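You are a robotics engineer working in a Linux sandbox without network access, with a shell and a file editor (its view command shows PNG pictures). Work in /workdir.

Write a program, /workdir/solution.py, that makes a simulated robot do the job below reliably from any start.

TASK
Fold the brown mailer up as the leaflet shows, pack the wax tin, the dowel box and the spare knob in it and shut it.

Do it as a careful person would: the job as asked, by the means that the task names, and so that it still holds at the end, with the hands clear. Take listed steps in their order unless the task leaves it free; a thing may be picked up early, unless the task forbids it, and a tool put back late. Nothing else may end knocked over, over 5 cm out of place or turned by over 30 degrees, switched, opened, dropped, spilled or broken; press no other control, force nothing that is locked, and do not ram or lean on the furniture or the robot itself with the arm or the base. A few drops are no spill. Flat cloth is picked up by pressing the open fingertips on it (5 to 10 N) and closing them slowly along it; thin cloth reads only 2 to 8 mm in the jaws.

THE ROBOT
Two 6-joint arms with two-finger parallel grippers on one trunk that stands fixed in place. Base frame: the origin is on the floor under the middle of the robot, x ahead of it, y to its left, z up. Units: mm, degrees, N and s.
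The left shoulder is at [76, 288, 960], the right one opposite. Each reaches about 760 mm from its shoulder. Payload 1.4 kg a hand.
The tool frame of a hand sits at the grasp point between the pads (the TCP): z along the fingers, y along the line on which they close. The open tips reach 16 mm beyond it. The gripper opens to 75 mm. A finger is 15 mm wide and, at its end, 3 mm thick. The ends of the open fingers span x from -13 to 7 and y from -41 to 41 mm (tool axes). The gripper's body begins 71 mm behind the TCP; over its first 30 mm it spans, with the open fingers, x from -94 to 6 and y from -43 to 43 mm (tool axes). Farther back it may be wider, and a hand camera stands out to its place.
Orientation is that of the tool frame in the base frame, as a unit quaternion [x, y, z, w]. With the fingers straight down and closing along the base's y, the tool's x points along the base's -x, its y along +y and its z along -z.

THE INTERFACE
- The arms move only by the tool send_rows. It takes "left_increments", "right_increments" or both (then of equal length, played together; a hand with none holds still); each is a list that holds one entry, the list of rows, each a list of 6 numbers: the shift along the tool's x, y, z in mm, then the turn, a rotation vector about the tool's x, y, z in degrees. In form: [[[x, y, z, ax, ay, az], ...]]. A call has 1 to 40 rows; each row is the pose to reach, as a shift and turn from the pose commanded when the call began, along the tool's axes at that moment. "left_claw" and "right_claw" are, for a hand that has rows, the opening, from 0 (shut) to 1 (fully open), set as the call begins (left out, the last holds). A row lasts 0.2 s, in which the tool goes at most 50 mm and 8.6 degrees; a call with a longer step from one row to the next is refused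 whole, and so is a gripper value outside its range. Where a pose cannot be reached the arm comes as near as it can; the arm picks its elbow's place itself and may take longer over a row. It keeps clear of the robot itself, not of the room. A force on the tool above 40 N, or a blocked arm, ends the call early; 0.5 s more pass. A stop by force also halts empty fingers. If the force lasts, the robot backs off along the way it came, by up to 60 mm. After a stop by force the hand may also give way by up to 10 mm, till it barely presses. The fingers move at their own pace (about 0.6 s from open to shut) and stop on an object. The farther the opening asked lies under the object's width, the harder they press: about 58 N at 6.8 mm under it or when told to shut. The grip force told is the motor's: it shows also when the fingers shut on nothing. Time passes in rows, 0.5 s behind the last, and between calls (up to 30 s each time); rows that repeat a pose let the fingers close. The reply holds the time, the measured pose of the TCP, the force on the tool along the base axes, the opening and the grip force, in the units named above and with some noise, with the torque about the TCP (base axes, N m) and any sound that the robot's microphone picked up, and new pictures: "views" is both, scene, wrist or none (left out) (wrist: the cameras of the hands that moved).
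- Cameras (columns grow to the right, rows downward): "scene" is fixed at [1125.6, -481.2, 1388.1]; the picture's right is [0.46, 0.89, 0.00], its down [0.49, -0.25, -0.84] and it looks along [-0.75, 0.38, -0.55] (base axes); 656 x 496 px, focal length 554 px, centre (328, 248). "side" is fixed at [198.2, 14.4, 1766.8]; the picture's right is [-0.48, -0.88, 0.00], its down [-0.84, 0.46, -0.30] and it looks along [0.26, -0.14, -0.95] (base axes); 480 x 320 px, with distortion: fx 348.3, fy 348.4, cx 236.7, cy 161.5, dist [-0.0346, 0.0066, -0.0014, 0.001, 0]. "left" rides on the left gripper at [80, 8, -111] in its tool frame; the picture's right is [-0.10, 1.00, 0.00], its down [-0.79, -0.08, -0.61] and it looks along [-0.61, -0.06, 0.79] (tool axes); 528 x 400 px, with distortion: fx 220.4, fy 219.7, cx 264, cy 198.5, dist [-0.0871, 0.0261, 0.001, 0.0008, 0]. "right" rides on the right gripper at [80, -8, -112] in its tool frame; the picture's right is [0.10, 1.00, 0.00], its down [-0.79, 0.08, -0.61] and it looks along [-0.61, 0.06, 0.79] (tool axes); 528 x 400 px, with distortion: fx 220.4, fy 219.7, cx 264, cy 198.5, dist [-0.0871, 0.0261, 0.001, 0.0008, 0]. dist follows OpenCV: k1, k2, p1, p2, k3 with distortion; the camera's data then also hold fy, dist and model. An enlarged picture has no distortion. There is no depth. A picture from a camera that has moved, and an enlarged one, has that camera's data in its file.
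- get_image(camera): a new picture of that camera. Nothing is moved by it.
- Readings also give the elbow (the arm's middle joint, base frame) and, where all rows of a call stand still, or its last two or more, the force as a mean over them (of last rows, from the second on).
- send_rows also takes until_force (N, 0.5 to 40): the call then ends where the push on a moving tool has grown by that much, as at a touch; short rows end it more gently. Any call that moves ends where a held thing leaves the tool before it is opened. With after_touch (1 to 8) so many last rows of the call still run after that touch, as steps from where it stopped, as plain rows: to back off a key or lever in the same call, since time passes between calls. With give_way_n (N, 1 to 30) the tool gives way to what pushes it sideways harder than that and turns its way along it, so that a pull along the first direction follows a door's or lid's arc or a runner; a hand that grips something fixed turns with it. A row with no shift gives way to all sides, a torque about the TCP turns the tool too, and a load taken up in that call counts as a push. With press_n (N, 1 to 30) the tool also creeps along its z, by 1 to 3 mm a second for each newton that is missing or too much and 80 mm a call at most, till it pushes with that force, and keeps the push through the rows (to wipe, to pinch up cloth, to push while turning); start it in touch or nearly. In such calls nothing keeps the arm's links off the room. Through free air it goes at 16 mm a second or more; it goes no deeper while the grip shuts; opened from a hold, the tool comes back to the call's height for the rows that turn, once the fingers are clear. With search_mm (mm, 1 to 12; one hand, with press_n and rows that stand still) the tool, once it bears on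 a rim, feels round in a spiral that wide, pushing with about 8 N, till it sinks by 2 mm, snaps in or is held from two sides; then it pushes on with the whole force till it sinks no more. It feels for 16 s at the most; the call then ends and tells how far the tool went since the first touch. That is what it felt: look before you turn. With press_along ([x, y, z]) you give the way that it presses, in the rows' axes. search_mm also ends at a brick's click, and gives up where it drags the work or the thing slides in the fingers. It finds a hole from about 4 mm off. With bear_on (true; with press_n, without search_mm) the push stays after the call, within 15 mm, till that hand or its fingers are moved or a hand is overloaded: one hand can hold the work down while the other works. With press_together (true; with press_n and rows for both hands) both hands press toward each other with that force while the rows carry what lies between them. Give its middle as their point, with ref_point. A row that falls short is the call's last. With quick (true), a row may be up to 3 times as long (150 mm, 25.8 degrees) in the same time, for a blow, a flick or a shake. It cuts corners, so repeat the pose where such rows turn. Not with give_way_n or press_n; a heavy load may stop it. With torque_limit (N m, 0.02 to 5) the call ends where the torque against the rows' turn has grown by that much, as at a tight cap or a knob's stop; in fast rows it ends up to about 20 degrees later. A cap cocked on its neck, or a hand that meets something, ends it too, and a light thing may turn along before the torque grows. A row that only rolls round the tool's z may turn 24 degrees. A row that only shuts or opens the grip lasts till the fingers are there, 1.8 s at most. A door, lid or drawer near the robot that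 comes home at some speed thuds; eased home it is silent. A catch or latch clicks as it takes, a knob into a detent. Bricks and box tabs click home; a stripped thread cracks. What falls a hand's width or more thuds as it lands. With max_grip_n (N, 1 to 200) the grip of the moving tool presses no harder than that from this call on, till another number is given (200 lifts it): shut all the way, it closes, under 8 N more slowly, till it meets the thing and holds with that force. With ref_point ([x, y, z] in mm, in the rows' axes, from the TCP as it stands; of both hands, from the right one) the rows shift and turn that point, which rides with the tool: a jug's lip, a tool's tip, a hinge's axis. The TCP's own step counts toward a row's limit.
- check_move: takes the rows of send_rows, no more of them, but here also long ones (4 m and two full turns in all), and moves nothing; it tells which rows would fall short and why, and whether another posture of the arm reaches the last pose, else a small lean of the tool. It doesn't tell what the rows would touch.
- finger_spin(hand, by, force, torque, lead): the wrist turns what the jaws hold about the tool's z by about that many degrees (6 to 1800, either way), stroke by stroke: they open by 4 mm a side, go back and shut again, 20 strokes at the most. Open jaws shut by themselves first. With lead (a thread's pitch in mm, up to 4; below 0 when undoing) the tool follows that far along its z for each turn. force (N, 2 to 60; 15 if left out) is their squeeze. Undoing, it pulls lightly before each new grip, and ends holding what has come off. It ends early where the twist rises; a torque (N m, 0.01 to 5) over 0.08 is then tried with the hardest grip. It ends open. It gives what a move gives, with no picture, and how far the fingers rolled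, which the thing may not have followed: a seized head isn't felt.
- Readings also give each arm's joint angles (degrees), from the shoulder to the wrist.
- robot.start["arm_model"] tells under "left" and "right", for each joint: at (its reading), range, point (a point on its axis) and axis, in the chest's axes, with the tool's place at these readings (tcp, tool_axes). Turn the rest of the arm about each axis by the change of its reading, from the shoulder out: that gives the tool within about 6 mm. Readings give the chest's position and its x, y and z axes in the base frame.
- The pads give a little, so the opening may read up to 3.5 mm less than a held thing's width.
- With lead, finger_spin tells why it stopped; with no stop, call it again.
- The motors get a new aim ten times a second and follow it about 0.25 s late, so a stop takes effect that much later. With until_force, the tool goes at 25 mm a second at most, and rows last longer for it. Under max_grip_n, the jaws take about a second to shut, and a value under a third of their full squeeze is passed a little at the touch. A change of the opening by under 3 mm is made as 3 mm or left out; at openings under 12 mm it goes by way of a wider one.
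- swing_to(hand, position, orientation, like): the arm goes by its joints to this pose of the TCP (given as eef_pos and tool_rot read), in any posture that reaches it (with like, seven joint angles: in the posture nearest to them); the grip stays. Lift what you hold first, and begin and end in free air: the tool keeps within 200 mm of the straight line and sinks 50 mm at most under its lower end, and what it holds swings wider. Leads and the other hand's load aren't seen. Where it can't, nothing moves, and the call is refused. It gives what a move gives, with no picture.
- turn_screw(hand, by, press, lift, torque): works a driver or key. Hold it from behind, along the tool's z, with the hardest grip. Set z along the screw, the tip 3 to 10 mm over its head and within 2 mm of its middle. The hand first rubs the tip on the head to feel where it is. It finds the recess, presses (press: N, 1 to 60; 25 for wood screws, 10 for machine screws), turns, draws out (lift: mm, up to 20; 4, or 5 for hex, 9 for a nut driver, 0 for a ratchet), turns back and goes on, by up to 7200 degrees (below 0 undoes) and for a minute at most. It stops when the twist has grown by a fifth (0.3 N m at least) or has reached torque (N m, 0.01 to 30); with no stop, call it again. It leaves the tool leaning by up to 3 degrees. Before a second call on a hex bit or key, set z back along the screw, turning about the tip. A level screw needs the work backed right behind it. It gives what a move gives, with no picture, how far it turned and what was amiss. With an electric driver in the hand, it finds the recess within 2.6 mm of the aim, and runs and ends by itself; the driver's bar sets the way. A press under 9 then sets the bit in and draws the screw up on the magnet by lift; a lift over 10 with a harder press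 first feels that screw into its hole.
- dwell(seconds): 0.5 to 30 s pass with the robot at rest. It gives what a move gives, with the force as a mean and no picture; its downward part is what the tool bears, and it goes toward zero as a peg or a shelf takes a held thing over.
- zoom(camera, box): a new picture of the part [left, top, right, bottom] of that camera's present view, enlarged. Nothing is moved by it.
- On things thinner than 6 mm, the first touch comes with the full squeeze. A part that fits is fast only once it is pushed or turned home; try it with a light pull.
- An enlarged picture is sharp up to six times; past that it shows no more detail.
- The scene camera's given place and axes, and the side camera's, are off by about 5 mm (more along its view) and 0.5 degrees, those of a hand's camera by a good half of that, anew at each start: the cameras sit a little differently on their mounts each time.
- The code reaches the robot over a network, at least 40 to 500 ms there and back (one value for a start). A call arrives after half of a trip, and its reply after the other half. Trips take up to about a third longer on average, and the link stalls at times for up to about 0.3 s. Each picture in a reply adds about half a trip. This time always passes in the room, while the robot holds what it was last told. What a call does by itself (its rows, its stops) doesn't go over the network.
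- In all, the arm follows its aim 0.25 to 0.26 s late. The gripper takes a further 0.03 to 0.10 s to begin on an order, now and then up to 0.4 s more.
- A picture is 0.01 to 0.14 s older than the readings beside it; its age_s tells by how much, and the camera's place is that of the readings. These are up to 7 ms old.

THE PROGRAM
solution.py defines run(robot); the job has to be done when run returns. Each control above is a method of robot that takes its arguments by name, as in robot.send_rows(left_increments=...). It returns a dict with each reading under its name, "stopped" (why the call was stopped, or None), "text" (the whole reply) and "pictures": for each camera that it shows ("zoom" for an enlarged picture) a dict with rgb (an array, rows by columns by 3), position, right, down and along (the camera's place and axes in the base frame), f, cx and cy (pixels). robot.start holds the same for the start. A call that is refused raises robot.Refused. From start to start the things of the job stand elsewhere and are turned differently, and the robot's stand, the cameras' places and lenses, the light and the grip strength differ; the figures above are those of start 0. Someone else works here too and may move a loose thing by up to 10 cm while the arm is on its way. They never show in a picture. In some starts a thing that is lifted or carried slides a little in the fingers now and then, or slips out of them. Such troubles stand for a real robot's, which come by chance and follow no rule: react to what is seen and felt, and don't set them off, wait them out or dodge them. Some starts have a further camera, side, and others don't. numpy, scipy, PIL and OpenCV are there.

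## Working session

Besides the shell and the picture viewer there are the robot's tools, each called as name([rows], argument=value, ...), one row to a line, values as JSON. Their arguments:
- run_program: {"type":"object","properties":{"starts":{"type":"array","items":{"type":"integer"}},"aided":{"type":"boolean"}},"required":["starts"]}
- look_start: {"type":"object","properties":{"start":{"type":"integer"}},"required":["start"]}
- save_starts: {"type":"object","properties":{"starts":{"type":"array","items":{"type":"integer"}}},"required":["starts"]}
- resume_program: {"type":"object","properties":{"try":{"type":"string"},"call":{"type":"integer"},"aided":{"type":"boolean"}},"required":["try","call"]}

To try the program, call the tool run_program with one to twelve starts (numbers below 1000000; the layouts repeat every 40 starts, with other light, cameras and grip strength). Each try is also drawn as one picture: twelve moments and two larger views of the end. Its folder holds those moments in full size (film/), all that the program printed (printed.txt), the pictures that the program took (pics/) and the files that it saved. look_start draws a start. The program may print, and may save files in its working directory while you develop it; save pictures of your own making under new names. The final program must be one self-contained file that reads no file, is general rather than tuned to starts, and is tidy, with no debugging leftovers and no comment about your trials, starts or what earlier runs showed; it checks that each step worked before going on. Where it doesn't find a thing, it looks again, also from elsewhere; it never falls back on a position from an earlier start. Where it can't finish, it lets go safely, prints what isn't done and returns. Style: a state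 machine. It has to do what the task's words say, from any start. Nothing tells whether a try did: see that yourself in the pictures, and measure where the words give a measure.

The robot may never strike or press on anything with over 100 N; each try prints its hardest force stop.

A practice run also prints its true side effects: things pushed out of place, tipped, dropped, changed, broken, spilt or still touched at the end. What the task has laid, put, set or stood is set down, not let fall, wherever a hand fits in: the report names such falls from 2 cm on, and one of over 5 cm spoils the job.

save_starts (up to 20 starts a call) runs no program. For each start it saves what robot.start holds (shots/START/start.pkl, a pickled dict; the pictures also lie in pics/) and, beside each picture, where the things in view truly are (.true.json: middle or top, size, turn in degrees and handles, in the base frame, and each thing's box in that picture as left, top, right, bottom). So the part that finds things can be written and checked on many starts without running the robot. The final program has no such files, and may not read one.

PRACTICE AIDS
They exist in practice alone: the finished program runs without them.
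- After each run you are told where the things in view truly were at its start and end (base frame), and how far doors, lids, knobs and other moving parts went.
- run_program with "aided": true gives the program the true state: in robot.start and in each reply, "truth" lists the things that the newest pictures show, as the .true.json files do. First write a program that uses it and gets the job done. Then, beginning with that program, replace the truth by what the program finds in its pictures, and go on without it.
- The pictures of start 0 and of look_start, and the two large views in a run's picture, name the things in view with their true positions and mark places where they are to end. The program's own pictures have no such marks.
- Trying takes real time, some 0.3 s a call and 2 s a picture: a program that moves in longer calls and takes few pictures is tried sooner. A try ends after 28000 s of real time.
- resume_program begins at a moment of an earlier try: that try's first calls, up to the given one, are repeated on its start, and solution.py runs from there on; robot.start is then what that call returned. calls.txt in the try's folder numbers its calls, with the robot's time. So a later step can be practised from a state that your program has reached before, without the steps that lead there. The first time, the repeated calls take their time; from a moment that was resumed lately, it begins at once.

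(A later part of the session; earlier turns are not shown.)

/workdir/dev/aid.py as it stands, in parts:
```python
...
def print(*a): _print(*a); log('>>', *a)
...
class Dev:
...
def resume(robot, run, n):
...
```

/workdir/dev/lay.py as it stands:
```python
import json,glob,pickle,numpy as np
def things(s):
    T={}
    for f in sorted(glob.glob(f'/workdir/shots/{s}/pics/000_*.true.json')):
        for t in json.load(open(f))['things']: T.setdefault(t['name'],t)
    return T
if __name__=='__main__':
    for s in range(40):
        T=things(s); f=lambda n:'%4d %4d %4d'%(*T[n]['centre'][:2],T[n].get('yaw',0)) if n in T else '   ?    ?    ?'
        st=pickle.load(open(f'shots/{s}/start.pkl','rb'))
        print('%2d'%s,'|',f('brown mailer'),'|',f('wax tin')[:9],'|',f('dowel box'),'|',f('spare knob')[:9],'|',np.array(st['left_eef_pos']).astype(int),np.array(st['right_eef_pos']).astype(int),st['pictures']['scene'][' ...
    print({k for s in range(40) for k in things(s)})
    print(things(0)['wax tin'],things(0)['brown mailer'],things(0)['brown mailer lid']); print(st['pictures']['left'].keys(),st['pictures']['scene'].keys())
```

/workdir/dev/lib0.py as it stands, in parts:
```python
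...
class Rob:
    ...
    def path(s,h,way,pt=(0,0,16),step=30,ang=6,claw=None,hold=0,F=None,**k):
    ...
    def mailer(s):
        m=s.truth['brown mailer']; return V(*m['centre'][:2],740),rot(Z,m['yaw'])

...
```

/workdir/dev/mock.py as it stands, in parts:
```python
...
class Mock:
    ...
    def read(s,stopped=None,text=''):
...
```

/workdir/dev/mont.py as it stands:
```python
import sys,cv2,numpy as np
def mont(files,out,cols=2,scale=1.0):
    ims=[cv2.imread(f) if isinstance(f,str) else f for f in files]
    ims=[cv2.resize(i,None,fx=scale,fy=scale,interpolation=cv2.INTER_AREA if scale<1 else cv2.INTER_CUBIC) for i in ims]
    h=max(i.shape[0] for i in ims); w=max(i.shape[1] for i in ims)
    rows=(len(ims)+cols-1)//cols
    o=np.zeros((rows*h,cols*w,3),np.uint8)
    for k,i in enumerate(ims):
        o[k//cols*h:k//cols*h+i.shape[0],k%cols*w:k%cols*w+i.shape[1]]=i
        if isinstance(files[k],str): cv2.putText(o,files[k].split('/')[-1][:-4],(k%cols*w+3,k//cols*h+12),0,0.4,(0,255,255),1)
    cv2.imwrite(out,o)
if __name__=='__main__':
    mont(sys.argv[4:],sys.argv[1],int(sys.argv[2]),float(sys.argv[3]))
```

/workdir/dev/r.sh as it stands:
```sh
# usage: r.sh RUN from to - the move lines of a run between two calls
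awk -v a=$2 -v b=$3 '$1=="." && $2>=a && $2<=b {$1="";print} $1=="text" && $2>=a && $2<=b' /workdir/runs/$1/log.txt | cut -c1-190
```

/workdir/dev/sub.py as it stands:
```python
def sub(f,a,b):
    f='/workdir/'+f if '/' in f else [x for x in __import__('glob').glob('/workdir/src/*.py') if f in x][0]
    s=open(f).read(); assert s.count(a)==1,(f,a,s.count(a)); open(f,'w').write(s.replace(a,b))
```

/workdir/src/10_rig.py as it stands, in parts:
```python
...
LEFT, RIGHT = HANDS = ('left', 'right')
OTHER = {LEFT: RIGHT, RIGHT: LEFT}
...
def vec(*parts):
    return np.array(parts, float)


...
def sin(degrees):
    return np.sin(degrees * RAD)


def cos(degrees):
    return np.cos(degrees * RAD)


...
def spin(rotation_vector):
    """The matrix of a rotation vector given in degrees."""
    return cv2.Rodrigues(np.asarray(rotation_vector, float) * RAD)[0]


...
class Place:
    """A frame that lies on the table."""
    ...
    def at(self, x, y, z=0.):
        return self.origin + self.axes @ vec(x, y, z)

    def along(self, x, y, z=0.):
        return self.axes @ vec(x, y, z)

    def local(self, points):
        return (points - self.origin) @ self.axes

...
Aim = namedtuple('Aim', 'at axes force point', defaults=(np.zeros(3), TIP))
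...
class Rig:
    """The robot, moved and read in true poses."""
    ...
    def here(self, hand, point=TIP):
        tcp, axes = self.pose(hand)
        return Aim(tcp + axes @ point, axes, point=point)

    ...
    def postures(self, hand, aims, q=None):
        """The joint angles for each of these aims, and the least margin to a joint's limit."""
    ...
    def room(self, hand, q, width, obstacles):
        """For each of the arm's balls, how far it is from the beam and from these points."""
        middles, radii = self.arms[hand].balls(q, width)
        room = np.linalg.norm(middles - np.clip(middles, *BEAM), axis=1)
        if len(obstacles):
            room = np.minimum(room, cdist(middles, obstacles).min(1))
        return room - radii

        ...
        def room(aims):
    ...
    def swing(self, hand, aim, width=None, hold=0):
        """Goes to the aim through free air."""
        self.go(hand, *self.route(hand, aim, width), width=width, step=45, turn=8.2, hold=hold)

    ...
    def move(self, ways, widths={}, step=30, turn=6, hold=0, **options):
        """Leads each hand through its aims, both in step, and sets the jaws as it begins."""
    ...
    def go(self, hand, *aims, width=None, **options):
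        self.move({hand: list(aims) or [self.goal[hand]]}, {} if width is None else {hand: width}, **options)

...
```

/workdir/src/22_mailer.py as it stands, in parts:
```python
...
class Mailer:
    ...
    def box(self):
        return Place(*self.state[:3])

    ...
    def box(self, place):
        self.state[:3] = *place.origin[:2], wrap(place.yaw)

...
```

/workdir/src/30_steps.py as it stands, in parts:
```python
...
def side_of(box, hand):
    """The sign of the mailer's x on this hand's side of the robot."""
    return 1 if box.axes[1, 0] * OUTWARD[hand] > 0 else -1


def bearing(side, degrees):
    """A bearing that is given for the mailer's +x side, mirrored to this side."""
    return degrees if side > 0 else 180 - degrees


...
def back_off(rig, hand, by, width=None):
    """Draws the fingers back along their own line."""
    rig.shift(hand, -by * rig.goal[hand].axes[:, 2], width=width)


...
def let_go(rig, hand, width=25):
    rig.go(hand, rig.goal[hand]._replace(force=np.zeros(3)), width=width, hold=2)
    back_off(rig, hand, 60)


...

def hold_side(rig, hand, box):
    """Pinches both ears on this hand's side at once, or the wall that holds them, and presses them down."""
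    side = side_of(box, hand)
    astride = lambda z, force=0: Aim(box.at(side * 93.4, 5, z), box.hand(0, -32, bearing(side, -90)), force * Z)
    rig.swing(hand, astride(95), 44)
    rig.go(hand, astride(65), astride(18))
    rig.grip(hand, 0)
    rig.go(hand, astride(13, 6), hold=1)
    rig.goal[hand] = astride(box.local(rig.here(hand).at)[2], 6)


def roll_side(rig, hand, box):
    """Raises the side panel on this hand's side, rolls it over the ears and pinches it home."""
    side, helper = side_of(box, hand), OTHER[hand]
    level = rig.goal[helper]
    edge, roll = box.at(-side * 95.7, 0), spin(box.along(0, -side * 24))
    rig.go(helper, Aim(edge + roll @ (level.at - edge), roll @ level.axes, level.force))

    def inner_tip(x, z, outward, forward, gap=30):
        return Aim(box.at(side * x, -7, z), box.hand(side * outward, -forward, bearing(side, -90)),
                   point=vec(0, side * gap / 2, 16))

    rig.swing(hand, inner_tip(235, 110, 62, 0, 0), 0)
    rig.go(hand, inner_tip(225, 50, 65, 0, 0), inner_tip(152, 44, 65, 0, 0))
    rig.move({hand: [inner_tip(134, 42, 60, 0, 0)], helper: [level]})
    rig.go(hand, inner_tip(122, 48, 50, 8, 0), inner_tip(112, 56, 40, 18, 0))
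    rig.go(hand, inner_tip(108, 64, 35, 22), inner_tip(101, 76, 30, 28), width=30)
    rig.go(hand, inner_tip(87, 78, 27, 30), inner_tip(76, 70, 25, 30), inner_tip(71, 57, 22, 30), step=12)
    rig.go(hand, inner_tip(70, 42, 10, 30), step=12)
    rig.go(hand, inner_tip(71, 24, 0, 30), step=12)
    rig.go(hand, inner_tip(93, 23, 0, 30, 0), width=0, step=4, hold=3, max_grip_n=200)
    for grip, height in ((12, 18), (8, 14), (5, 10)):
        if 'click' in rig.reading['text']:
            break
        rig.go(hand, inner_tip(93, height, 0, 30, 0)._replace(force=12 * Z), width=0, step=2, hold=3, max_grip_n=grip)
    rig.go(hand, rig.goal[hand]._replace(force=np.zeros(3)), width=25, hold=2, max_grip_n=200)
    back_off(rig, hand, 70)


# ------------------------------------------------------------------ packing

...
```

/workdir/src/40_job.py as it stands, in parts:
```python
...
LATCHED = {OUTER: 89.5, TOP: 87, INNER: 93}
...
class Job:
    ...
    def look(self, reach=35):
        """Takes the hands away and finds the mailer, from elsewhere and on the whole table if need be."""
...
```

```bash
cd /workdir; python dev/mont.py /tmp/m.png 3 0.6 runs/062_start3/f347_scene.jpg runs/062_start3/f350_scene.jpg runs/062_start3/f353_scene.jpg runs/062_start3/f348_left.jpg runs/062_start3/f351_left.jpg runs/062_start3/f354_left.jpg; cat dev/mock.py | head -120; cat dev/mk.py
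```

```text
"""Local physics mock-up (dev only) with the robot's API."""
import numpy as np, mujoco, pickle, cv2
from scipy.spatial.transform import Rotation as Ro
from scipy.spatial import ConvexHull
_src=open('/workdir/dev/lib0.py').read().replace("LOG=open('log.txt','w')",''); _g={}; exec(_src,_g); Kin,V,rot,unit=_g['Kin'],_g['V'],_g['rot'],_g['unit']
def arc(cx,cy,r,a0,a1,n=4): return [(cx+r*np.cos(a),cy+r*np.sin(a)) for a in np.radians(np.linspace(a0,a1,n))]
def rect(x0,x1,y0,y1): return [(x0,y0),(x1,y0),(x1,y1),(x0,y1)]
def sym(p): return p+[(-x,y) for x,y in p[::-1]]
PAN={'base':(None,None,None,rect(-95.7,95.7,-56,56),0),
 'front wall':('base',(0,-56),(-1,0),rect(-93.4,93.4,-109.3,-56),187),
 'back wall':('base',(0,56),(1,0),rect(-93.4,93.4,56,110.1),187),
 'lid':('back wall',(0,110.1),(1,0),rect(-87.4,87.4,110.1,219.6),175),
 'tuck flap':('lid',(0,219.6),(1,0),sym([(83.3,219.6)]+arc(61.3,247.2,22,0,90)),167)}
for n,s in (('right',1),('left',-1)):
    f=lambda P: [(s*x,y) for x,y in P]; ax=(0,-s)
    ear=[(93.4,57.7),(143,57.7),(145.5,60.5),(145.5,92),(120,106),(93.4,108.5)]
    PAN[n+' front ear']=('front wall',(s*93.4,-83),ax,f([(x,-y) for x,y in ear]),51)
    PAN[n+' back ear']=('back wall',(s*93.4,83),ax,f(ear),51)
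    PAN[n+' lid wing']=('lid',(s*87.4,165),ax,f([(87.4,216),(133.4,200),(133.4,165),(130,152),(122,139),(112,125.5),(100,115.5),(87.4,111)]),104)
    PAN[n+' outer wall']=('base',(s*95.7,0),ax,f(rect(95.7,149.8,-56,56)),112)
    PAN[n+' wall top']=(n+' outer wall',(s*149.8,0),ax,f(rect(149.8,154.6,-54,54)),110)
    PAN[n+' inner wall']=(n+' wall top',(s*154.6,0),ax,f([(154.6,-53.5),(207.5,-51),(207.5,51),(154.6,53.5)]),107)
def fmt(a,k=1e-3): return ' '.join('%.6g'%(v*k) for v in np.ravel(a))
class Refused(Exception): pass
class Mock:
    Refused=Refused
    def __init__(s,pose=(350,0,-90),edge=200,bend={},items={},lo=-100,hi=178,stiff=.7,mu=.55,latched=(),rho=5e-7,fmu=.4,kg=.012):
        st=pickle.load(open('/workdir/shots/9/start.pkl','rb')); s.am=st['arm_model']
        s.kin={h:Kin(s.am[h],V(0,0,960)) for h in ('left','right')}
        meshes=[]; s.shape={}
        def mesh(name,pts,rgb,extra=''):
            meshes.append(f'<mesh name="{name}" vertex="{fmt(pts)}"/>'); s.shape[name]=(np.array(pts,float),rgb)
            return f'<geom name="{name}" type="mesh" mesh="{name}" {extra}/>'
        def box(x0,x1,y0,y1,z0,z1): return [(x,y,z) for x in (x0,x1) for y in (y0,y1) for z in (z0,z1)]
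        def cyl(a,b,r):
            a,b=np.array(a,float),np.array(b,float); d=unit(b-a); u=unit(np.cross(d,[.3,.5,.8])); v=np.cross(d,u)
            return [c+r*(u*np.cos(t)+v*np.sin(t)) for c in (a,b) for t in np.arange(10)*np.pi/5]
        def panel(n):
            par,o,ax,poly,L=PAN[n]; id=n.replace(' ','_'); area=ConvexHull(poly).volume
            g=mesh(id,[(x,y,z) for x,y in poly for z in (-.8,.8)],(90,140,190),f'mass="{area*rho+1e-4}" friction="{mu}" contype="1" conaffinity="15" solref="0.004 1"')
            j='<freejoint name="box"/>' if par is None else f'<joint name="{id}" pos="{fmt((*o,0))}" axis="{ax[0]} {ax[1]} 0" range="{lo} {hi}" stiffness="{stiff*L*1e-3}" damping="{L*1.5e-5}" frictionloss="{stiff*L*1e-3*.145}" solreffriction="0.002 1" solimpfriction="0.999 0.9999 0.001" armature="2e-5" solreflimit="0.004 1"/>'
            pos=f'pos="{fmt((pose[0],pose[1],740.8))}" euler="0 0 {pose[2]}"' if par is None else ''
            return f'<body name="{id}" {pos}>{j}{g}'+''.join(panel(c) for c in PAN if PAN[c][0]==n)+'</body>'
        arms='';act='';eq=''
        for h,ct,ca in (('left',2,13),('right',4,11)):
            K=s.kin[h]; T=lambda P: np.array(P,float)@K.R.T+K.tcp; c=f'contype="{ct}" conaffinity="{ca}" mass="0" friction="0.7" solref="0.004 1"'; col=(70,70,70) if h=='left' else (100,80,70)
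            P=K.pt; W=T([(-44,0,-166)])[0]; x=''
            geo=['',mesh(h+'1',cyl(P[1],P[2],36),(200,200,200),c),mesh(h+'2',cyl(P[2],P[3],34),(200,200,200),c),
                 mesh(h+'3',cyl(P[3]-34*K.ax[3],P[3]+34*K.ax[3],34),col,c)+mesh(h+'3b',cyl(P[4],P[4]-K.ax[5]*0+ (P[3]-P[4])*.5,32),col,c),
                 mesh(h+'4',cyl(W+K.ax[4]*98,W-K.ax[4]*30,31),col,c),
                 mesh(h+'body',T(box(-95,7,-44,44,-95,-60)),col,c)+mesh(h+'rail',T(box(-94,6,-40,40,-60,-54)+box(-66,6,-20,20,-54,-42)),col,c)+mesh(h+'cyl',T(cyl((-44,0,-101),(-44,0,-170),29)),col,c)
                 +mesh(h+'stalk',T(box(-20,80,-6,6,-128,-116)),col,c)+mesh(h+'cam',T(box(72,104,-20 if h=='right' else -8,8 if h=='right' else 20,-136,-102)),col,c)]
            for sg,fn in ((1,'a'),(-1,'b')):
                def sec(z,x0,t): return [(x,sg*y,z) for x in (x0,6) for y in (0,t)]
                cf=c.replace('solref="0.004 1"','solref="0.006 1"')
                lowf=cf.replace('0.7',str(fmu))+' priority="1"'
                geo[5]+=f'<body gravcomp="1"><inertial pos="{fmt(K.tcp)}" mass="0.05" diaginertia="1e-4 1e-4 1e-4"/><joint name="{h}{fn}" type="slide" axis="{fmt(sg*K.R[:,1],1)}" range="0 0.0375" damping="20" armature="0.1"/>'\
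                  +mesh(h+fn+'0',T(np.array(sec(16,-6,2.3)+sec(-15,-33,6.8))+(0,sg*.2,0)),col,lowf)+mesh(h+fn+'1',T(np.array(sec(-15,-33,6.8)+sec(-42,-62,17)+sec(-60,-62,22))+(0,sg*.2,0)),col,lowf)+mesh(h+'p'+fn+'0',T([(x,sg*y,z) for x,z in ((-5.5,15.5),(5.5,15.5),(5.5,-15),(-32,-15)) for y in (0,1.5)]),col,cf.replace('0.7','1.1'))+'</body>'
            for k in range(6):
                m=(.5,1.2,1,.4,.3,.6)[k]; cm=(P[0],(P[1]+P[2])/2,(P[2]+P[3])/2,P[3],P[4],T([(-44,0,-100)])[0])[k]
                x+=f'<body gravcomp="1"><inertial pos="{fmt(cm)}" mass="{m}" diaginertia="0.002 0.002 0.002"/><joint name="{h}{k}" pos="{fmt(P[k])}" axis="{fmt(K.ax[k],1)}" armature="{.05 if k<3 else .003}" damping="{(30,30,25,.7,.7,.5)[k]}" frictionloss="{.4 if k<3 else .02}"/>'+geo[k]
                act+=f'<position name="{h}{k}" joint="{h}{k}" kp="{_g["KP"][k]}"/>'
            arms+=x+'</body>'*6
            act+=f'<position name="{h}g" joint="{h}a" kp="34000" forcelimited="true" forcerange="-116 116"/>'; eq+=f'<joint joint1="{h}a" joint2="{h}b" solref="0.003 1"/>'
        it=''
        for n,(x,y,yaw) in items.items():
            pts={'wax tin':cyl((0,0,-10),(0,0,10),26),'dowel box':box(-30,30,-19,19,-10,10),'spare knob':cyl((0,0,-11),(0,0,11),17)}[n]
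            it+=f'<body name="{n}" pos="{fmt((x,y,751.5))}" euler="0 0 {yaw}"><freejoint/>'+mesh(n,pts,(80,200,80),'mass="%g" friction="0.5" contype="1" conaffinity="15"'%kg)+'</body>'
        beam=mesh('beam',box(-80,166,-435,435,800,861),(40,40,40),'contype="8" conaffinity="0"')
        card=panel('base')
        xml=f'''<mujoco><option timestep="0.001" integrator="implicitfast" cone="elliptic" impratio="10"><flag multiccd="enable"/></option><default><geom solimp="0.95 0.99 0.001"/></default><asset>{"".join(meshes)}</asset><worldbody>
        <geom name="table" type="box" pos="{fmt((edge+500,0,715))}" size="0.5 0.8 0.025" friction="{mu}" contype="8" conaffinity="0" solref="0.004 1"/>{beam}{card}{arms}{it}</worldbody><actuator>{act}</actuator><equality>{eq}</equality></mujoco>'''
        m=s.m=mujoco.MjModel.from_xml_string(xml); d=s.d=mujoco.MjData(m); s.edge=edge; s.items=list(items)
        s.hn=[n for n in PAN if n!='base']; s.hq=np.array([m.joint(n.replace(' ','_')).qposadr[0] for n in s.hn]); s.peak=np.zeros((3,len(s.hn)))
        for n,a in bend.items(): i=s.hn.index(n); d.qpos[s.hq[i]]=np.radians(a); s.peak[0,i]=(a-8.3)/.55+24; s.peak[2,i]=a-8.3
        s.fixed=[s.hn.index(f'{a} {b}') for a in latched for b in ('outer wall','wall top','inner wall')]
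        for i in s.fixed: d.qpos[s.hq[i]]=np.pi/2; j=m.joint(s.hn[i].replace(' ','_')); j.stiffness=4; m.dof_damping[j.dofadr]=.02
        s.jq={h:np.array([m.joint(h+str(k)).qposadr[0] for k in range(6)]) for h in s.kin}; s.ac={h:np.array([m.actuator(h+str(k)).id for k in range(6)]) for h in s.kin}
        s.cmd={};s.aim={};s.claw={};s.gw={}
        for h,y in (('left',480),('right',-480)):
            p,R=V(260,y,914),np.diag([-1.,1,-1]); q=s.kin[h].ik(p,R)[0]; s.cmd[h]=(p,R); s.aim[h]=q
            d.qpos[s.jq[h]]=d.ctrl[s.ac[h]]=q-s.kin[h].at; s.claw[h]=s.gw[h]=.0375
            for f in 'ab': d.qpos[m.joint(h+f).qposadr[0]]=.0375
        s.warn=set(); s.film=[]; s.run(.3); s.start=s.read(); s.start['arm_model']=s.am; s.every=None
    def q(s,h): return s.d.qpos[s.jq[h]]+s.kin[h].at
    def wrench(s,h):
        J=s.kin[h].fk(s.q(h))[2].copy(); J[:3]/=1000
        return np.linalg.solve(J.T,s.d.qfrc_constraint[[s.m.joint(h+str(k)).dofadr[0] for k in range(6)]])
    def run(s,T,to={}):
        m,d=s.m,s.d; n=int(round(T/.005)); a0={h:s.aim[h].copy() for h in to}
        for i in range(n):
            for h in to: d.ctrl[s.ac[h]]=a0[h]+(to[h]-a0[h])*(i+1)/n-s.kin[h].at
            for h in s.kin:
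                s.gw[h]+=np.clip(s.claw[h]-s.gw[h],-.0003,.0003); d.ctrl[m.actuator(h+'g').id]=s.gw[h]
            a=np.degrees(d.qpos[s.hq]); s.peak[0]=np.maximum(s.peak[0],a); s.peak[1]+=(1-s.peak[1])*.001*(a>s.peak[0]-4)*(a>30); E=np.maximum(24,(.45-.07*s.peak[1])*s.peak[0]+13.2-1.6*s.peak[1])
            s.peak[2]=np.clip(s.peak[2],a-E,a+27+.2*np.abs(s.peak[2])); s.peak[2,s.fixed]=90; m.qpos_spring[s.hq]=np.radians(s.peak[2])
            mujoco.mj_step(m,d,5)
        s.aim.update(to)
            a,b=sorted((m.geom(c.geom1).name,m.geom(c.geom2).name))
            rob=[x for x in (a,b) if x.startswith(('left','right')) and '_' not in x]
            if rob and not(len(rob)==1 and rob[0][-2:] in('a0','b0','a1','b1')): s.warn.add(a+'|'+b)
        if not hasattr(s,'pairs'):
            gl=lambda h:[m.geom(n).id for n in s.shape if n.startswith(h) and '_' not in n and n[len(h):]!='1']
            s.pairs=[(a,b) for a in gl('left') for b in gl('right')]+[(a,m.geom('beam').id) for a in gl('left')+gl('right')]; s.near=(99,'')
        for a,b in s.pairs:
            if np.linalg.norm(d.geom_xpos[a]-d.geom_xpos[b])<m.geom_rbound[a]+m.geom_rbound[b]+.025:
                g=1000*mujoco.mj_geomDistance(m,d,a,b,.025,None)
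                if g<24 and g!=0: s.near=min(s.near,(g,m.geom(a).name+'|'+m.geom(b).name))
        if getattr(s,'every',None) and d.time-s.tl>=s.every: s.snap('%.1f'%d.time); s.tl=d.time
    def read(s,stopped=None,text=''):
        d=s.d; r=dict(stopped=stopped,text=text,clock=d.time,pictures={}); r['chest position']=[0,0,960]
        for h,K in s.kin.items():
            q=s.q(h); p,R=K.fk(q)[:2]; w=s.wrench(h)
            r.update({h+'_eef_pos':list(p),h+'_tool_rot':list(Ro.from_matrix(R).as_quat()),h+'_force':list(w[:3]),h+'_moment':list(w[3:]),h+'_joint angles':list(np.degrees(np.insert(q,2,0))),
              h+'_gripper_width':round(2000*d.qpos[s.m.joint(h+'a').qposadr[0]],1),h+'_grip_force':round(-d.actuator_force[s.m.actuator(h+'g').id]/2,1)})
        b=d.body('base'); R=b.xmat.reshape(3,3)
        r['truth']=[dict(name='brown mailer',centre=list(b.xpos*1000),yaw=np.degrees(np.arctan2(R[1,0],R[0,0])),tilt=np.degrees(np.arccos(min(1,R[2,2]))),R=R.copy())]+[dict(name='brown mailer '+n,now=np.degrees(d.qpos[i])) for n,i in zip(s.hn,s.hq)]
        for n in s.items: b=d.body(n); r['truth'].append(dict(name=n,centre=list(b.xpos*1000),yaw=np.degrees(np.arctan2(b.xmat[3],b.xmat[0]))))
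        if s.warn: r['text']+='\ntouch '+' '.join(sorted(s.warn)); s.warn=set()
"""from mk import * : mock + sources + overlay; stage(name, f) runs f from the saved previous stage"""
import sys,glob,pickle; sys.path.insert(0,'/workdir/dev')
from mock import Mock
exec(compile(''.join(open(f).read() for f in sorted(glob.glob('/workdir/src/*.py'))+['/workdir/dev/aid.py']),'all','exec'))
def keep(rig,name): pickle.dump((rig.robot.state(),rig.sent,{h:tuple(g) for h,g in rig.goal.items()}),open(f'/workdir/dev/st_{name}.pkl','wb'))
def load(name,**k):
    robot=Mock(**k); b,sent,goal=pickle.load(open(f'/workdir/dev/st_{name}.pkl','rb')); robot.restore(b); rig=begin(robot); rig.sent=sent; rig.goal={h:Aim(*g) for h,g in goal.items()}; state(); return rig
class Dry(Rig):
    """collects aims only"""
    def __init__(s):
        st=pickle.load(open('/workdir/shots/9/start.pkl','rb')); s.arms={h:Arm(st['arm_model'][h],vec(0,0,960)) for h in HANDS}; s.goal={}; s.aims={h:[] for h in HANDS}
    def move(s,ways,widths={},**k):
        for h,w in ways.items(): s.aims[h]+=w; s.goal[h]=w[-1]
    def swing(s,h,a,w=0): s.move({h:[a]})
    def park(s,h): pass
    def width(s,h): return 60
    def here(s,h,point=TIP): g=s.goal[h]; return Aim(g.at+g.axes@(point-g.point),g.axes,point=point)
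def margins(f,box):
    d=Dry(); f(d,box); out=[]
    for h in HANDS:
        m=[(d.reaches(h,[a]),i) for i,a in enumerate(d.aims[h])] or [(99,0)]; out.append('%3.0f@%-2d'%min(m))
    return ' '.join(out)
```

View /tmp/m.png

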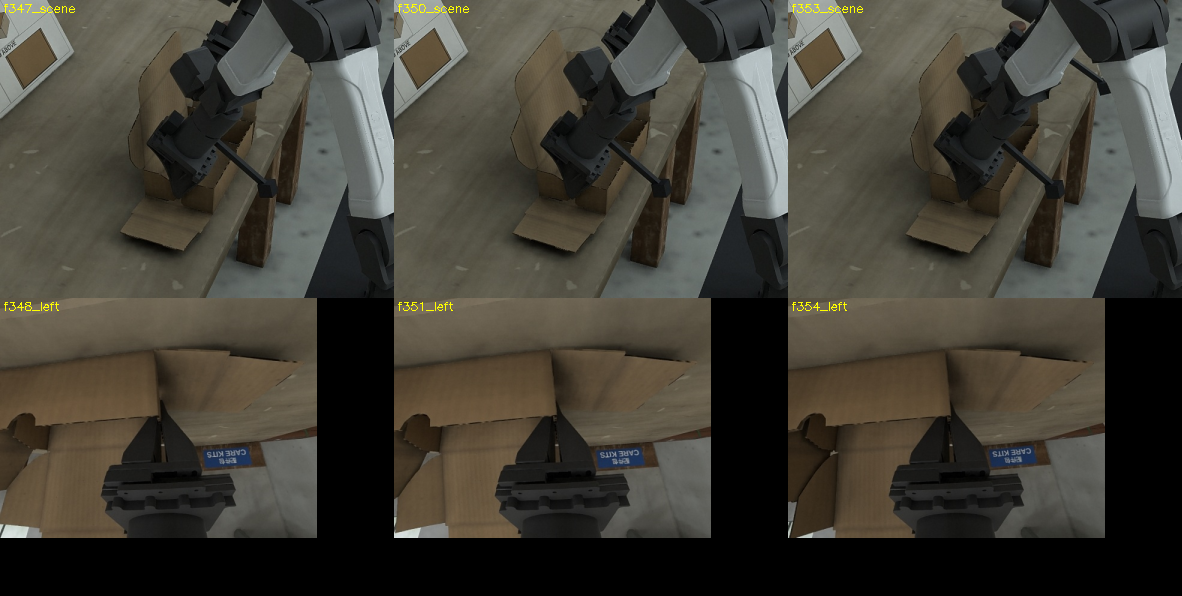

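```bash
cd /workdir; cut -c1-150 runs/061_start3/log.txt | head -40; grep -n "LOOK 1[5-9]\|STATE sides" runs/060_start3/log.txt | cut -c1-200; sh dev/r.sh 060_start3 329 352; echo; grep -h -i "click" -B6 -A1 runs/047_start9/log.txt runs/050_start9/log.txt | cut -c1-150
```

```text
  . 329 hold_front.take_front l w55 e[0 0 1] F[-1  0  0] 
  . 330 hold_front.take_front l w55 e[0 0 0] F[-2  2  0] 
  . 331 hold_front.take_front l w2 e[0 1 0] F[0 0 0] 
  . 332 hold_front.take_front l w2 e[0 1 1] F[-2  1 10] 
  . 335   l w2 [-67 -55  41] F[0 1 9] 412,2,-91 fw=90 bw=84 rfe=93 rbe=90 rlw=20 lfe=92 lbe=91 low=18
  . 338 roll_side.go l w2 e[1 0 1] F[0 1 6] 412,6,-91 low=24
  . 342   r w0 [201  -7  47] F[ 1 -1 -2] 412,6,-91
  . 345 roll_side.go r w0 e[-1 -1  0] F[ 2 -2 -2] 412,6,-91
  . 348 roll_side.move r w0 e[-1 -2 -3] F[ 0 -1 -1] l w2 e[ 0 -1  1] F[-2  2  2] 412,-4,-91 row=46 low=11
  . 351 roll_side.go l w2 e[0 1 0] F[-1 -1 10] 412,-4,-91
  . 354   r w0 [117  -6  51] F[ 2 -1 -1] 412,-3,-91 row=70
  . 357 roll_side.go r w0 e[-2 -3 -3] F[ 1 -1 -2] 412,-3,-91 row=72
  . 360 roll_side.go r w30 e[-1 -2 -2] F[ 2 -1  0] 412,-3,-91 row=87 rwt=2
  . 363   r w30 [82 -7 67] F[-1 -4  0] 412,-3,-91 rfe=96 rbe=94 row=91 rwt=52 riw=12
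  . 366 roll_side.go r w30 e[ 0 -2  1] F[-1 -2  3] 412,-3,-91 rfe=98 rbe=98 rwt=70 riw=27
  . 369 roll_side.go r w30 e[3 2 2] F[-2 -1  2] 412,-3,-91 rfe=94 rbe=94 rwt=65 riw=59
  . 372 roll_side.go r w30 e[3 3 2] F[0 0 2] 412,-3,-91 bw=81 rfe=93 rbe=92 rwt=62 riw=84
  . 375 roll_side.go r w6 e[ 3 -1  1] F[-1 -2  4] 412,-3,-91 rfe=90 rbe=90 riw=117
  . 378 roll_side.go r w6 e[-1 -1  2] F[ 0  0 17] 412,-3,-91 rwt=66 riw=114
  . 381 roll_side.go r w6 e[-1 -2  0] F[ 1  0 11] 412,-3,-91
  . 384 roll_side.go r w6 e[-2 -2 -1] F[2 1 6] 412,-3,-91 rwt=68 riw=112
  . 387 roll_side.go r w25 e[-2  0 -1] F[0 0 0] 412,-3,-91 rwt=60 riw=109
  . 390 roll_side.back_off r w25 e[ 0  0 -2] F[1 0 0] 412,-3,-91 rbe=88 row=54 rwt=38 riw=68
END n390 t780 real956
171:LOOK 15 n328 t713 q0.54 404,-2,-91.4 d[ 0.5 -1.  -0.5] fw=89-14! bw~84 rlw=20-17! (1s)
194:LOOK 16 n356 t763 q0.56 406,-2,-90.9 d[ 1.9 -1.  -0. ] fw~88 bw~83 rfe=90+4 row=51+0 rwt=36-28! riw=66+27! low~5 (3s)
195:STATE sides 328..356 t763 real907
210:STATE sides 356..370 t795 real959
216:LOOK 17 n382 t810 q0.66 406,-0,-92.1 d[ 0.7 -0.8 -0.2] fw~89 bw~84 rfe=90+4 rwt=36+11! riw=66-13! (3s)
230:STATE sides 382..395 t842 real1025
236:LOOK 18 n407 t855 q0.62 414,15,-94.7 d[ 1.1 -1.6  0.2] fw~88 bw~83 rfe=93+0 rwt=71-65! riw=7+68! low~8 (3s)
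 329 hold_front.take_front l w55 e[0 0 0] F[-1 1 -1]
 330 hold_front.take_front l w55 e[0 1 1] F[ 1 -1 1]
 331 hold_front.take_front l w2 e[1 1 0] F[0 0 1]
 332 hold_front.take_front l w2 e[0 2 1] F[ 0 1 11]
 333 roll_side.go l w2 e[1 1 1] F[0 1 6]
 335 roll_side.go r w0 e[ 0 -1 -1] F[ 2 -1 -1]
 336 roll_side.move r w0 e[-1 -2 -3] F[ 0 -1 -1] l w2 e[0 0 1] F[-1 1 5]
 337 roll_side.go l w2 e[1 1 1] F[ 0 -2 13]
 338 roll_side.go r w0 e[-2 -3 -3] F[-1 -2 -1]
 339 roll_side.go r w30 e[-2 -2 -2] F[-1 -1 -1]
 340 roll_side.go r w30 e[ 0 -2 0] F[-1 -1 4]
 341 roll_side.go r w30 e[2 3 2] F[-1 -1 2]
 342 roll_side.go r w30 e[2 3 1] F[-1 -1 0]
 343 roll_side.go r w6 e[1 0 1] F[ 0 -1 2]
 344 roll_side.go r w6 e[-2 -1 2] F[ 0 0 16]
 345 roll_side.go r w6 e[-2 -1 0] F[ 0 0 12]
 346 roll_side.go r w6 e[-3 -1 -2] F[1 1 6]
 347 roll_side.go r w25 e[0 1 0] F[ 2 2 -1]
 348 roll_side.back_off r w25 e[ 0 -1 -2] F[2 0 0]
 349 sides.let_go l w40 e[ 1 0 -1] F[-1 0 0]
 350 sides.let_go l w40 e[ 0 0 -1] F[ 1 1 -1]

302 run.go r w6 e[ 0  0 -1] F[ 0 -1  0] 393,1,741,-92 lbe=76 bw~85 low=9 rfe=90 riw=105 lfe=77 rwt=75 fw=89 rbe=90 row=90
90.0 74.9 105.4 bottom 91.34 2.25 21.2
304 run.go r w6 e[-2 -1 -3] F[2 1 6] 393,1,741,-92
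22 89.9 75.1 105.3 bottom 91.44 2.24 21.0
   text  heard: click, click
306 run.go r w6 e[-2  0  0] F[-1  0 14] 393,1,741,-92 riw=92 rwt=88
--
289 run.go l w6 e[0 1 2] F[-3  1  7] 395,-1,741,-94 lbe=90 bw~87 low=90 lwt=73 rfe=90 liw=107 riw=93 lfe=90 rwt=87 fw=90 rbe=90 row=90 rlw~3
290 LOOK 395,-1,741,-94 lbe=90 bw~87 low=90 lwt=73 rfe=90 liw=107 riw=93 lfe=90 rwt=87 fw=90 rbe=90 row=90 rlw~3
90.3 72.8 107.4 bottom 91.29 2.40 11.9
   text  heard: click, click
291 run.go l w6 e[-2  2  1] F[-1  0 16] 395,-1,741,-94 lwt=88 liw=93
```

```bash
cd /workdir; for s in 3 6 12 22; do echo "# $s"; grep -h "crease_fro\|fold_back\|STATE square_front" runs/060_start$s/log.txt | cut -c1-120 | head -17;  grep -h "LOOK" runs/060_start$s/log.txt | grep "fw=\|bw=" | cut -c1-150 | head -9; done; cat dev/sol.py
```

```text
# 3
  . 227 fold_back.press_down r w0 e[ 0 -1 -1] F[0 0 0] 
  . 228 fold_back.press_down r w0 e[-2 -3 -1] F[-4 -5 25] 
  . 229 fold_back.go l w2 e[5 1 2] F[ 0  0 14] 
  . 230 fold_back.go l w2 e[4 0 2] F[-1  2 14] 
  . 231 fold_back.go l w2 e[4 0 1] F[-1  1 13] 
  . 232 fold_back.go r w0 e[-2  0 -1] F[ 0  1 -1] 
  . 234 fold_back.go l w2 e[2 1 3] F[-2  0  6] 
  . 236 fold_back.go l w2 e[1 1 1] F[-3  1  1] 
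  . 262 crease_fro.go l w0 e[1 1 2] F[-5  0 10] 
  . 264 crease_fro.go l w0 e[ 0  0 -2] F[ 0  0 -1] 
STATE square_front 258..271 t573 real606
LOOK 9 n221 t452 q0.72 392,95,101.4 d[ 2.1 -1.1 -0.7] fw=70-1 (1s)
LOOK 10 n245 t517 q0.63 399,163,-105.0 d[ 3.2 -1.5 -0.1] fw=41-2 bw=72-0 (3s)
LOOK 12 n271 t573 q0.72 402,1,-90.4 d[ 1.5 -1.1 -0.5] fw=88-1 rfe=-6+0 lfe=-6+1 (1s)
LOOK 13 n292 t627 q0.66 404,1,-90.9 d[ 1.5 -1.2  0. ] fw=80+1 lfe=93+2 lbe~92 (3s)
LOOK 15 n328 t713 q0.54 404,-2,-91.4 d[ 0.5 -1.  -0.5] fw=89-14! bw~84 rlw=20-17! (1s)
# 6
  . 264 fold_back.press_down r w0 e[ 0  0 -2] F[0 1 0] 
  . 265 fold_back.press_down r w0 e[-2 -3 -3] F[-6 -6 27] 
  . 266 fold_back.go l w2 e[6 1 2] F[ 1  4 12] 
  . 267 fold_back.go l w2 e[6 2 2] F[-2  3 17] 
  . 268 fold_back.go l w2 e[6 2 1] F[-1  3 14] 
  . 269 fold_back.go r w0 e[ 1  0 -2] F[ 0  0 -1] 
  . 271 fold_back.go l w2 e[2 1 2] F[-2  1  4] 
  . 273 fold_back.go l w2 e[0 1 0] F[-2  1  1] 
  . 299 crease_fro.go l w0 e[22 -5  4] F[0 0 1] 
  . 301 crease_fro.go l w0 e[ 0 -1 -2] F[0 0 0] 
STATE square_front 295..308 t517 real576
  . 312 crease_fro.go l w0 e[22 -5  4] F[0 1 0] 
  . 314 crease_fro.go l w0 e[ 0  0 -1] F[ 0  0 -1] 
STATE square_front 308..321 t543 real602
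  . 325 crease_fro.go l w0 e[22 -4  3] F[-2  1  1] 
  . 327 crease_fro.go l w0 e[ 0  2 -3] F[-1  0 -1] 
STATE square_front 321..334 t569 real626
LOOK 11 n258 t414 q0.74 348,81,99.0 d[ 2.2 -0.8  0. ] fw=66-1 (1s)
LOOK 12 n282 t470 q0.66 377,169,-105.0 d[ 3.5 -1.2 -0. ] fw=44-1 bw=71+0 tf=-0+0 (3s)
LOOK 14 n308 t517 q0.75 403,4,-90.8 d[ 3.6 -1.3 -0.8] fw=61-1 (1s)
# 12
  . 225 fold_back.press_down r w0 e[4 4 0] F[1 0 0] 
  . 226 fold_back.press_down r w0 e[ 1 -2 -2] F[-4 -5 23] 
  . 227 fold_back.go l w2 e[ 8 -1  2] F[ 0  1 11] 
  . 228 fold_back.go l w2 e[9 0 2] F[ 0  0 11] 
  . 229 fold_back.go l w2 e[9 0 2] F[ 0  2 10] 
  . 230 fold_back.go r w0 e[ 1 -2 -3] F[-1  1  0] 
  . 232 fold_back.go l w2 e[ 4 -1  1] F[-1  0  5] 
  . 234 fold_back.go l w2 e[1 0 0] F[-2  1  1] 
  . 260 crease_fro.go l w0 e[19 -4  4] F[-1  0  0] 
  . 262 crease_fro.go l w0 e[ 1  1 -2] F[0 0 0] 
STATE square_front 256..269 t505 real526
  . 273 crease_fro.go l w0 e[21 -3  3] F[0 0 0] 
  . 275 crease_fro.go l w0 e[-2 -2 -2] F[0 0 0] 
STATE square_front 269..282 t534 real554
  . 286 crease_fro.go l w0 e[21 -4  3] F[-2  1  0] 
  . 288 crease_fro.go l w0 e[-3  1 -3] F[ 1  0 -1] 
STATE square_front 282..295 t563 real582
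LOOK 7 n205 t363 q0.59 349,93,100.6 d[ 1.5 -0.5 -0. ] fw=28-3 (1s)
LOOK 8 n219 t391 q0.69 348,91,100.9 d[ 0.6 -1.8 -0.7] fw=65-1 tf~-4 (1s)
LOOK 9 n243 t452 q0.70 384,161,-105.5 d[ 2.2 -1.7 -0.1] fw=43-4 bw=71-0 tf=0-1 (4s)
# 22
  . 370 fold_back.press_down r w0 e[-4 -1  0] F[0 0 2] 
  . 371 fold_back.press_down r w0 e[-12  -5  -2] F[-1  0 20] 
  . 372 fold_back.go l w2 e[9 1 1] F[ 1  2 13] 
  . 373 fold_back.go l w2 e[11  2  3] F[ 0  3 17] 
  . 374 fold_back.go l w2 e[11  2  2] F[-1  3 15] 
  . 375 fold_back.go r w0 e[-3 -5 -3] F[-2  0  0] 
  . 377 fold_back.go l w2 e[30 10 40] F[-5  0 25] 
  . 379 fold_back.go l w2 e[2 3 1] F[-1  0  5] 
  . 405 crease_fro.go l w0 e[ 5 -1  2] F[-6  2  8] 
  . 407 crease_fro.go l w0 e[0 0 0] F[ 0 -1 -1] 
STATE square_front 401..414 t749 real777
LOOK 19 n364 t636 q0.75 347,75,104.5 d[ 1.7 -0.4 -0.2] fw=68-2 (1s)
LOOK 20 n388 t697 q0.67 378,162,-106.0 d[ 5.4 -1.  -0.7] fw=47-4 bw=46-1 tf=0-3 (3s)
LOOK 22 n414 t749 q0.64 404,4,-91.9 d[ 0.9 -0.5 -0.6] fw=88-1 tf~6 rfe=-5+1 lfe=-5-0 (1s)
LOOK 23 n435 t801 q0.67 403,5,-92.7 d[ 2.1 -0.7 -0.4] fw=81+0 bw~41 lid~-4 tf~13 lfe=91+1 lbe=97-0 llw~7 (3s)
LOOK 24 n456 t855 q0.60 406,4,-92.3 d[ 1.9 -1.5 -1. ] fw=80+8 rfe=95+3 rbe=98+0 rlw=1+5 (3s)
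LOOK 25 n471 t883 q0.61 407,1,-92.8 d[ 1.7 -1.1 -0.5] fw=88-0 bw~49 rlw=25-17! (1s)
# loads src/*.py into this module, plus drawing helpers
import glob,sys,os,pickle,json,time
os.environ['OMP_NUM_THREADS']=os.environ['OPENBLAS_NUM_THREADS']='1'
sys.path.insert(0,'/workdir/dev')
for _f in sorted(glob.glob('/workdir/src/*.py')): exec(compile(open(_f).read(),_f,'exec'))
from mont import mont
from lay import things
np.set_printoptions(precision=1,suppress=True,linewidth=220)
def picture_of(s):
    l=s.light+4.5; r,y=s.red+.09,s.yellow+.2; g=l-(r-y)/3
    return np.clip(np.exp(np.dstack([g-y,g,g+r]))*1.3,0,255).astype(np.uint8)
def draw(m,s,crop=True,size=400,reach=2.5):
    im=picture_of(s); e=m.edges(s,m.frames()); P=s.project(m.points()); H,W=im.shape[:2]
    lo,hi=(np.clip(P.min(0)-15,0,(W-50,H-50)).astype(int),np.clip(P.max(0)+15,50,(W,H)).astype(int)) if crop else (np.zeros(2,int),np.array([W,H]))
    k=min(size/(hi[0]-lo[0]),size*.8/(hi[1]-lo[1])); im=cv2.resize(im[lo[1]:hi[1],lo[0]:hi[0]],None,fx=k,fy=k,interpolation=cv2.INTER_CUBIC)
    if len(e.owners):
        o,c,h=trace(s,e,reach)
        for p,ci,hi_,b in zip((e.pixels+.5-lo)*k-.5,c,h,e.bare): cv2.circle(im,tuple((p*8).round().astype(int)),8,(255,80,0) if hi_ else ((0,255,0) if b else (255,255,0)) if ci>.4 else (0,0,255) if b else (255,0,255),-1,cv2.LINE_AA,3)
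    return im
def start(s): return pickle.load(open(f'/workdir/shots/{s}/start.pkl','rb'))
NAMES={FRONT:'front wall',BACK:'back wall',LID:'lid',TUCK:'tuck flap'}
for _n,_s in (('right',1),('left',-1)):
    for _k,_v in ((FRONT_EAR,'front ear'),(BACK_EAR,'back ear'),(WING,'lid wing'),(OUTER,'outer wall'),(TOP,'wall top'),(INNER,'inner wall')): NAMES[_k,_s]=_n+' '+_v
SH={k:''.join(w[0] for w in v.split()) if ' ' in v else v for k,v in NAMES.items()}
def true_mailer(T):
    m=Mailer(); t=T['brown mailer']; m.box=Place(*t['centre'][:2],t['yaw'])
    for k,n in NAMES.items():
        if n in T: m[k]=T[n]['now']
    return m
def diff(m,t,tol=3):
    d=m.state[:3]-t.state[:3]; d[2]=wrap(d[2])
    return '%s '%d+' '.join('%s%.0f%+.0f'%(SH[k],t[k],m[k]-t[k]) for k in NAMES if abs(m[k]-t[k])>tol)
```

```bash
cd /workdir/dev; cat > hull.py <<'E'
from sol import *
def hull(width):
    P=[]
    for sg in (1,-1):
        secs=[(16,-6,2.3),(0,-20,4.5),(-15,-33,6.8),(-29,-45,12),(-42,-62,17),(-52,-92,20),(-62,-94,22)]
        for z,x0,t in secs:
            P+=[(x,sg*min(43,width/2+y),z) for x in np.linspace(x0,6,6) for y in (0,t)]
    P+=[(x,y,z) for x in np.linspace(-94,6,6) for y in np.linspace(-43,43,7) for z in (-62,-75,-88,-101)]
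    P+=[(-44+29*cos(a),29*sin(a),z) for a in range(0,360,45) for z in (-120,-150,-190)]
    P+=[(x,0,-122) for x in range(0,80,15)]+[(x,y,z) for x in (72,104) for y in (-20,20) for z in (-136,-102)]
    return np.array(P,float)
def pts(aim,width): return aim.at+(hull(width)-aim.point)@aim.axes.T
class R0:
    start=start(3)
def rig0(): return Rig(R0())
E
cat > h1.py <<'E'
from hull import *
rig=rig0(); box=Place(400,0,-90)
for hand in HANDS:
  side=side_of(box,hand)
  def inner_tip(x, z, outward, forward, gap=30,y=-14):
    return Aim(box.at(side * x, y, z), box.hand(side * outward, -forward, bearing(side, -90)), point=vec(0, side * gap / 2, 16))
  for a in ((235,110,62,10,0),(225,50,65,10,0),(152,44,65,15,0),(134,42,60,22,0),(122,48,50,28,0),(112,56,40,32,0),(108,64,35,33),(101,76,30,34),(87,78,27,34),(76,70,25,34),(71,57,22,34),(70,42,10,34),(71,24,0,34),(93,23,0,34,0)):
    aim=inner_tip(*a); P=box.local(pts(aim,a[4] if len(a)>4 else 30)); m=(P[:,0]*side<140)&(P[:,2]<220)
    (q,),mg=rig.postures(hand,[aim])
    if hand==RIGHT: print(a,'ymax %.0f zmin %.0f margin %.0f beam %.0f'%(P[m,1].max() if m.any() else 0,P[14*6*2:,2].min(),mg,rig.room(hand,q,30,[]).min()))
  for lean in (32,38):
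    aim=Aim(box.at(side * 93.4, 3, 10), box.hand(0, -lean, bearing(side, -90)));P=box.local(pts(aim,40));(q,),mg=rig.postures(hand,[aim]); print(hand,lean,P[:,1].max().round(),mg.round(),rig.room(hand,q,30,[]).min().round())
E
python h1.py
```

```text
left 32 45.0 52.0 68.0
left 38 34.0 47.0 62.0
(235, 110, 62, 10, 0) ymax 0 zmin 108 margin 27 beam 105
(225, 50, 65, 10, 0) ymax 0 zmin 43 margin 24 beam 100
(152, 44, 65, 15, 0) ymax 0 zmin 37 margin 22 beam 97
(134, 42, 60, 22, 0) ymax -8 zmin 41 margin 29 beam 90
(122, 48, 50, 28, 0) ymax 0 zmin 53 margin 39 beam 79
(112, 56, 40, 32, 0) ymax 19 zmin 67 margin 35 beam 68
(108, 64, 35, 33) ymax 27 zmin 72 margin 35 beam 68
(101, 76, 30, 34) ymax 29 zmin 88 margin 35 beam 63
(87, 78, 27, 34) ymax 29 zmin 94 margin 37 beam 61
(76, 70, 25, 34) ymax 35 zmin 88 margin 38 beam 59
(71, 57, 22, 34) ymax 33 zmin 79 margin 38 beam 57
(70, 42, 10, 34) ymax 30 zmin 75 margin 43 beam 51
(71, 24, 0, 34) ymax 24 zmin 64 margin 49 beam 49
(93, 23, 0, 34, 0) ymax 24 zmin 63 margin 47 beam 49
right 32 45.0 52.0 68.0
right 38 34.0 47.0 62.0
```

```bash
cd /workdir/dev; cat > /tmp/e.py <<'E'
import sys; sys.path.insert(0,'/workdir/dev')
from sub import sub
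s=open('/workdir/src/30_steps.py').read()
a=s.index('def hold_side('); b=s.index('# ------------------------------------------------------------------ packing')
s=s[:a]+'''def hold_side(rig, hand, box):
    """Strokes both ears on this hand's side down, which sets the long walls upright, and holds them so."""
    side = side_of(box, hand)
    astride = lambda z, force=0: Aim(box.at(side * 93.4, 3, z), box.hand(0, -38, bearing(side, -90)), force * Z)
    rig.swing(hand, astride(95), 44)
    rig.go(hand, astride(65), astride(26))
    rig.grip(hand, 0, force=8, hold=6)
    rig.go(hand, astride(20, 6), astride(8, 10), step=5, hold=1)
    rig.grip(hand, 0)
    rig.go(hand, astride(box.local(rig.here(hand).at)[2], 6))


def roll_side(rig, hand, box):
    """Raises the side panel on this hand's side, rolls it over the ears and pinches it home."""
    side, helper = side_of(box, hand), OTHER[hand]
    level = rig.goal[helper]
    edge, roll = box.at(-side * 95.7, 0), spin(box.along(0, -side * 24))
    rig.go(helper, Aim(edge + roll @ (level.at - edge), roll @ level.axes, level.force))

    def inner_tip(x, z, outward, gap=30, forward=34):
        return Aim(box.at(side * x, -14, z), box.hand(side * outward, -forward, bearing(side, -90)),
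                   point=vec(0, side * gap / 2, 16))

    rig.swing(hand, inner_tip(235, 110, 62, 0, 10), 0)
    rig.go(hand, inner_tip(225, 50, 65, 0, 10), inner_tip(152, 44, 65, 0, 12))
    rig.move({hand: [inner_tip(134, 42, 60, 0, 20)], helper: [level]})
    rig.go(hand, inner_tip(122, 48, 50, 0, 28), inner_tip(112, 56, 40, 0))
    rig.go(hand, inner_tip(108, 64, 35), inner_tip(101, 76, 30), width=30)
    rig.go(hand, inner_tip(87, 78, 27), inner_tip(76, 70, 25), inner_tip(71, 57, 22), step=12)
    rig.go(hand, inner_tip(70, 42, 10), inner_tip(71, 24, 0), step=12)
    rig.go(hand, inner_tip(93, 23, 0, 0), width=0, step=4, hold=3, max_grip_n=200)
    for grip, height in ((12, 18), (8, 14), (5, 10)):
        if 'click' in rig.reading['text']:
            break
        rig.go(hand, inner_tip(93, height, 0, 0)._replace(force=12 * Z), width=0, step=2, hold=3, max_grip_n=grip)
    rig.go(hand, rig.goal[hand]._replace(force=np.zeros(3)), width=25, hold=2, max_grip_n=200)
    back_off(rig, hand, 70)


'''+s[b:]
open('/workdir/src/30_steps.py','w').write(s)
E
python /tmp/e.py; cd ..; cat > dev/exp.py <<'E'
def run(robot):
    job = resume(robot, '060_start3', 328); rig = job.rig; box = job.mailer.box
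    Dev.film = 'scene'; Dev.chunk = 6
    for hand in (RIGHT, LEFT):
        hold_side(rig, OTHER[hand], box)
        roll_side(rig, hand, box)
        let_go(rig, OTHER[hand], 30)
        job.unsure = {(k, side_of(box, hand)): (0, v, 105) for k, v in LATCHED.items()}; job.look(); box = job.mailer.box
E
sh dev/mk.sh; cat dev/mk.sh
```

```text
cd /workdir; (cat src/*.py dev/aid.py dev/exp.py; echo "run=guard(run)") > solution.py; mkdir -p dev/old; cp dev/exp.py dev/old/exp_$(ls -d runs/* | sort -V | tail -1 | cut -c6-8)_next.py
```

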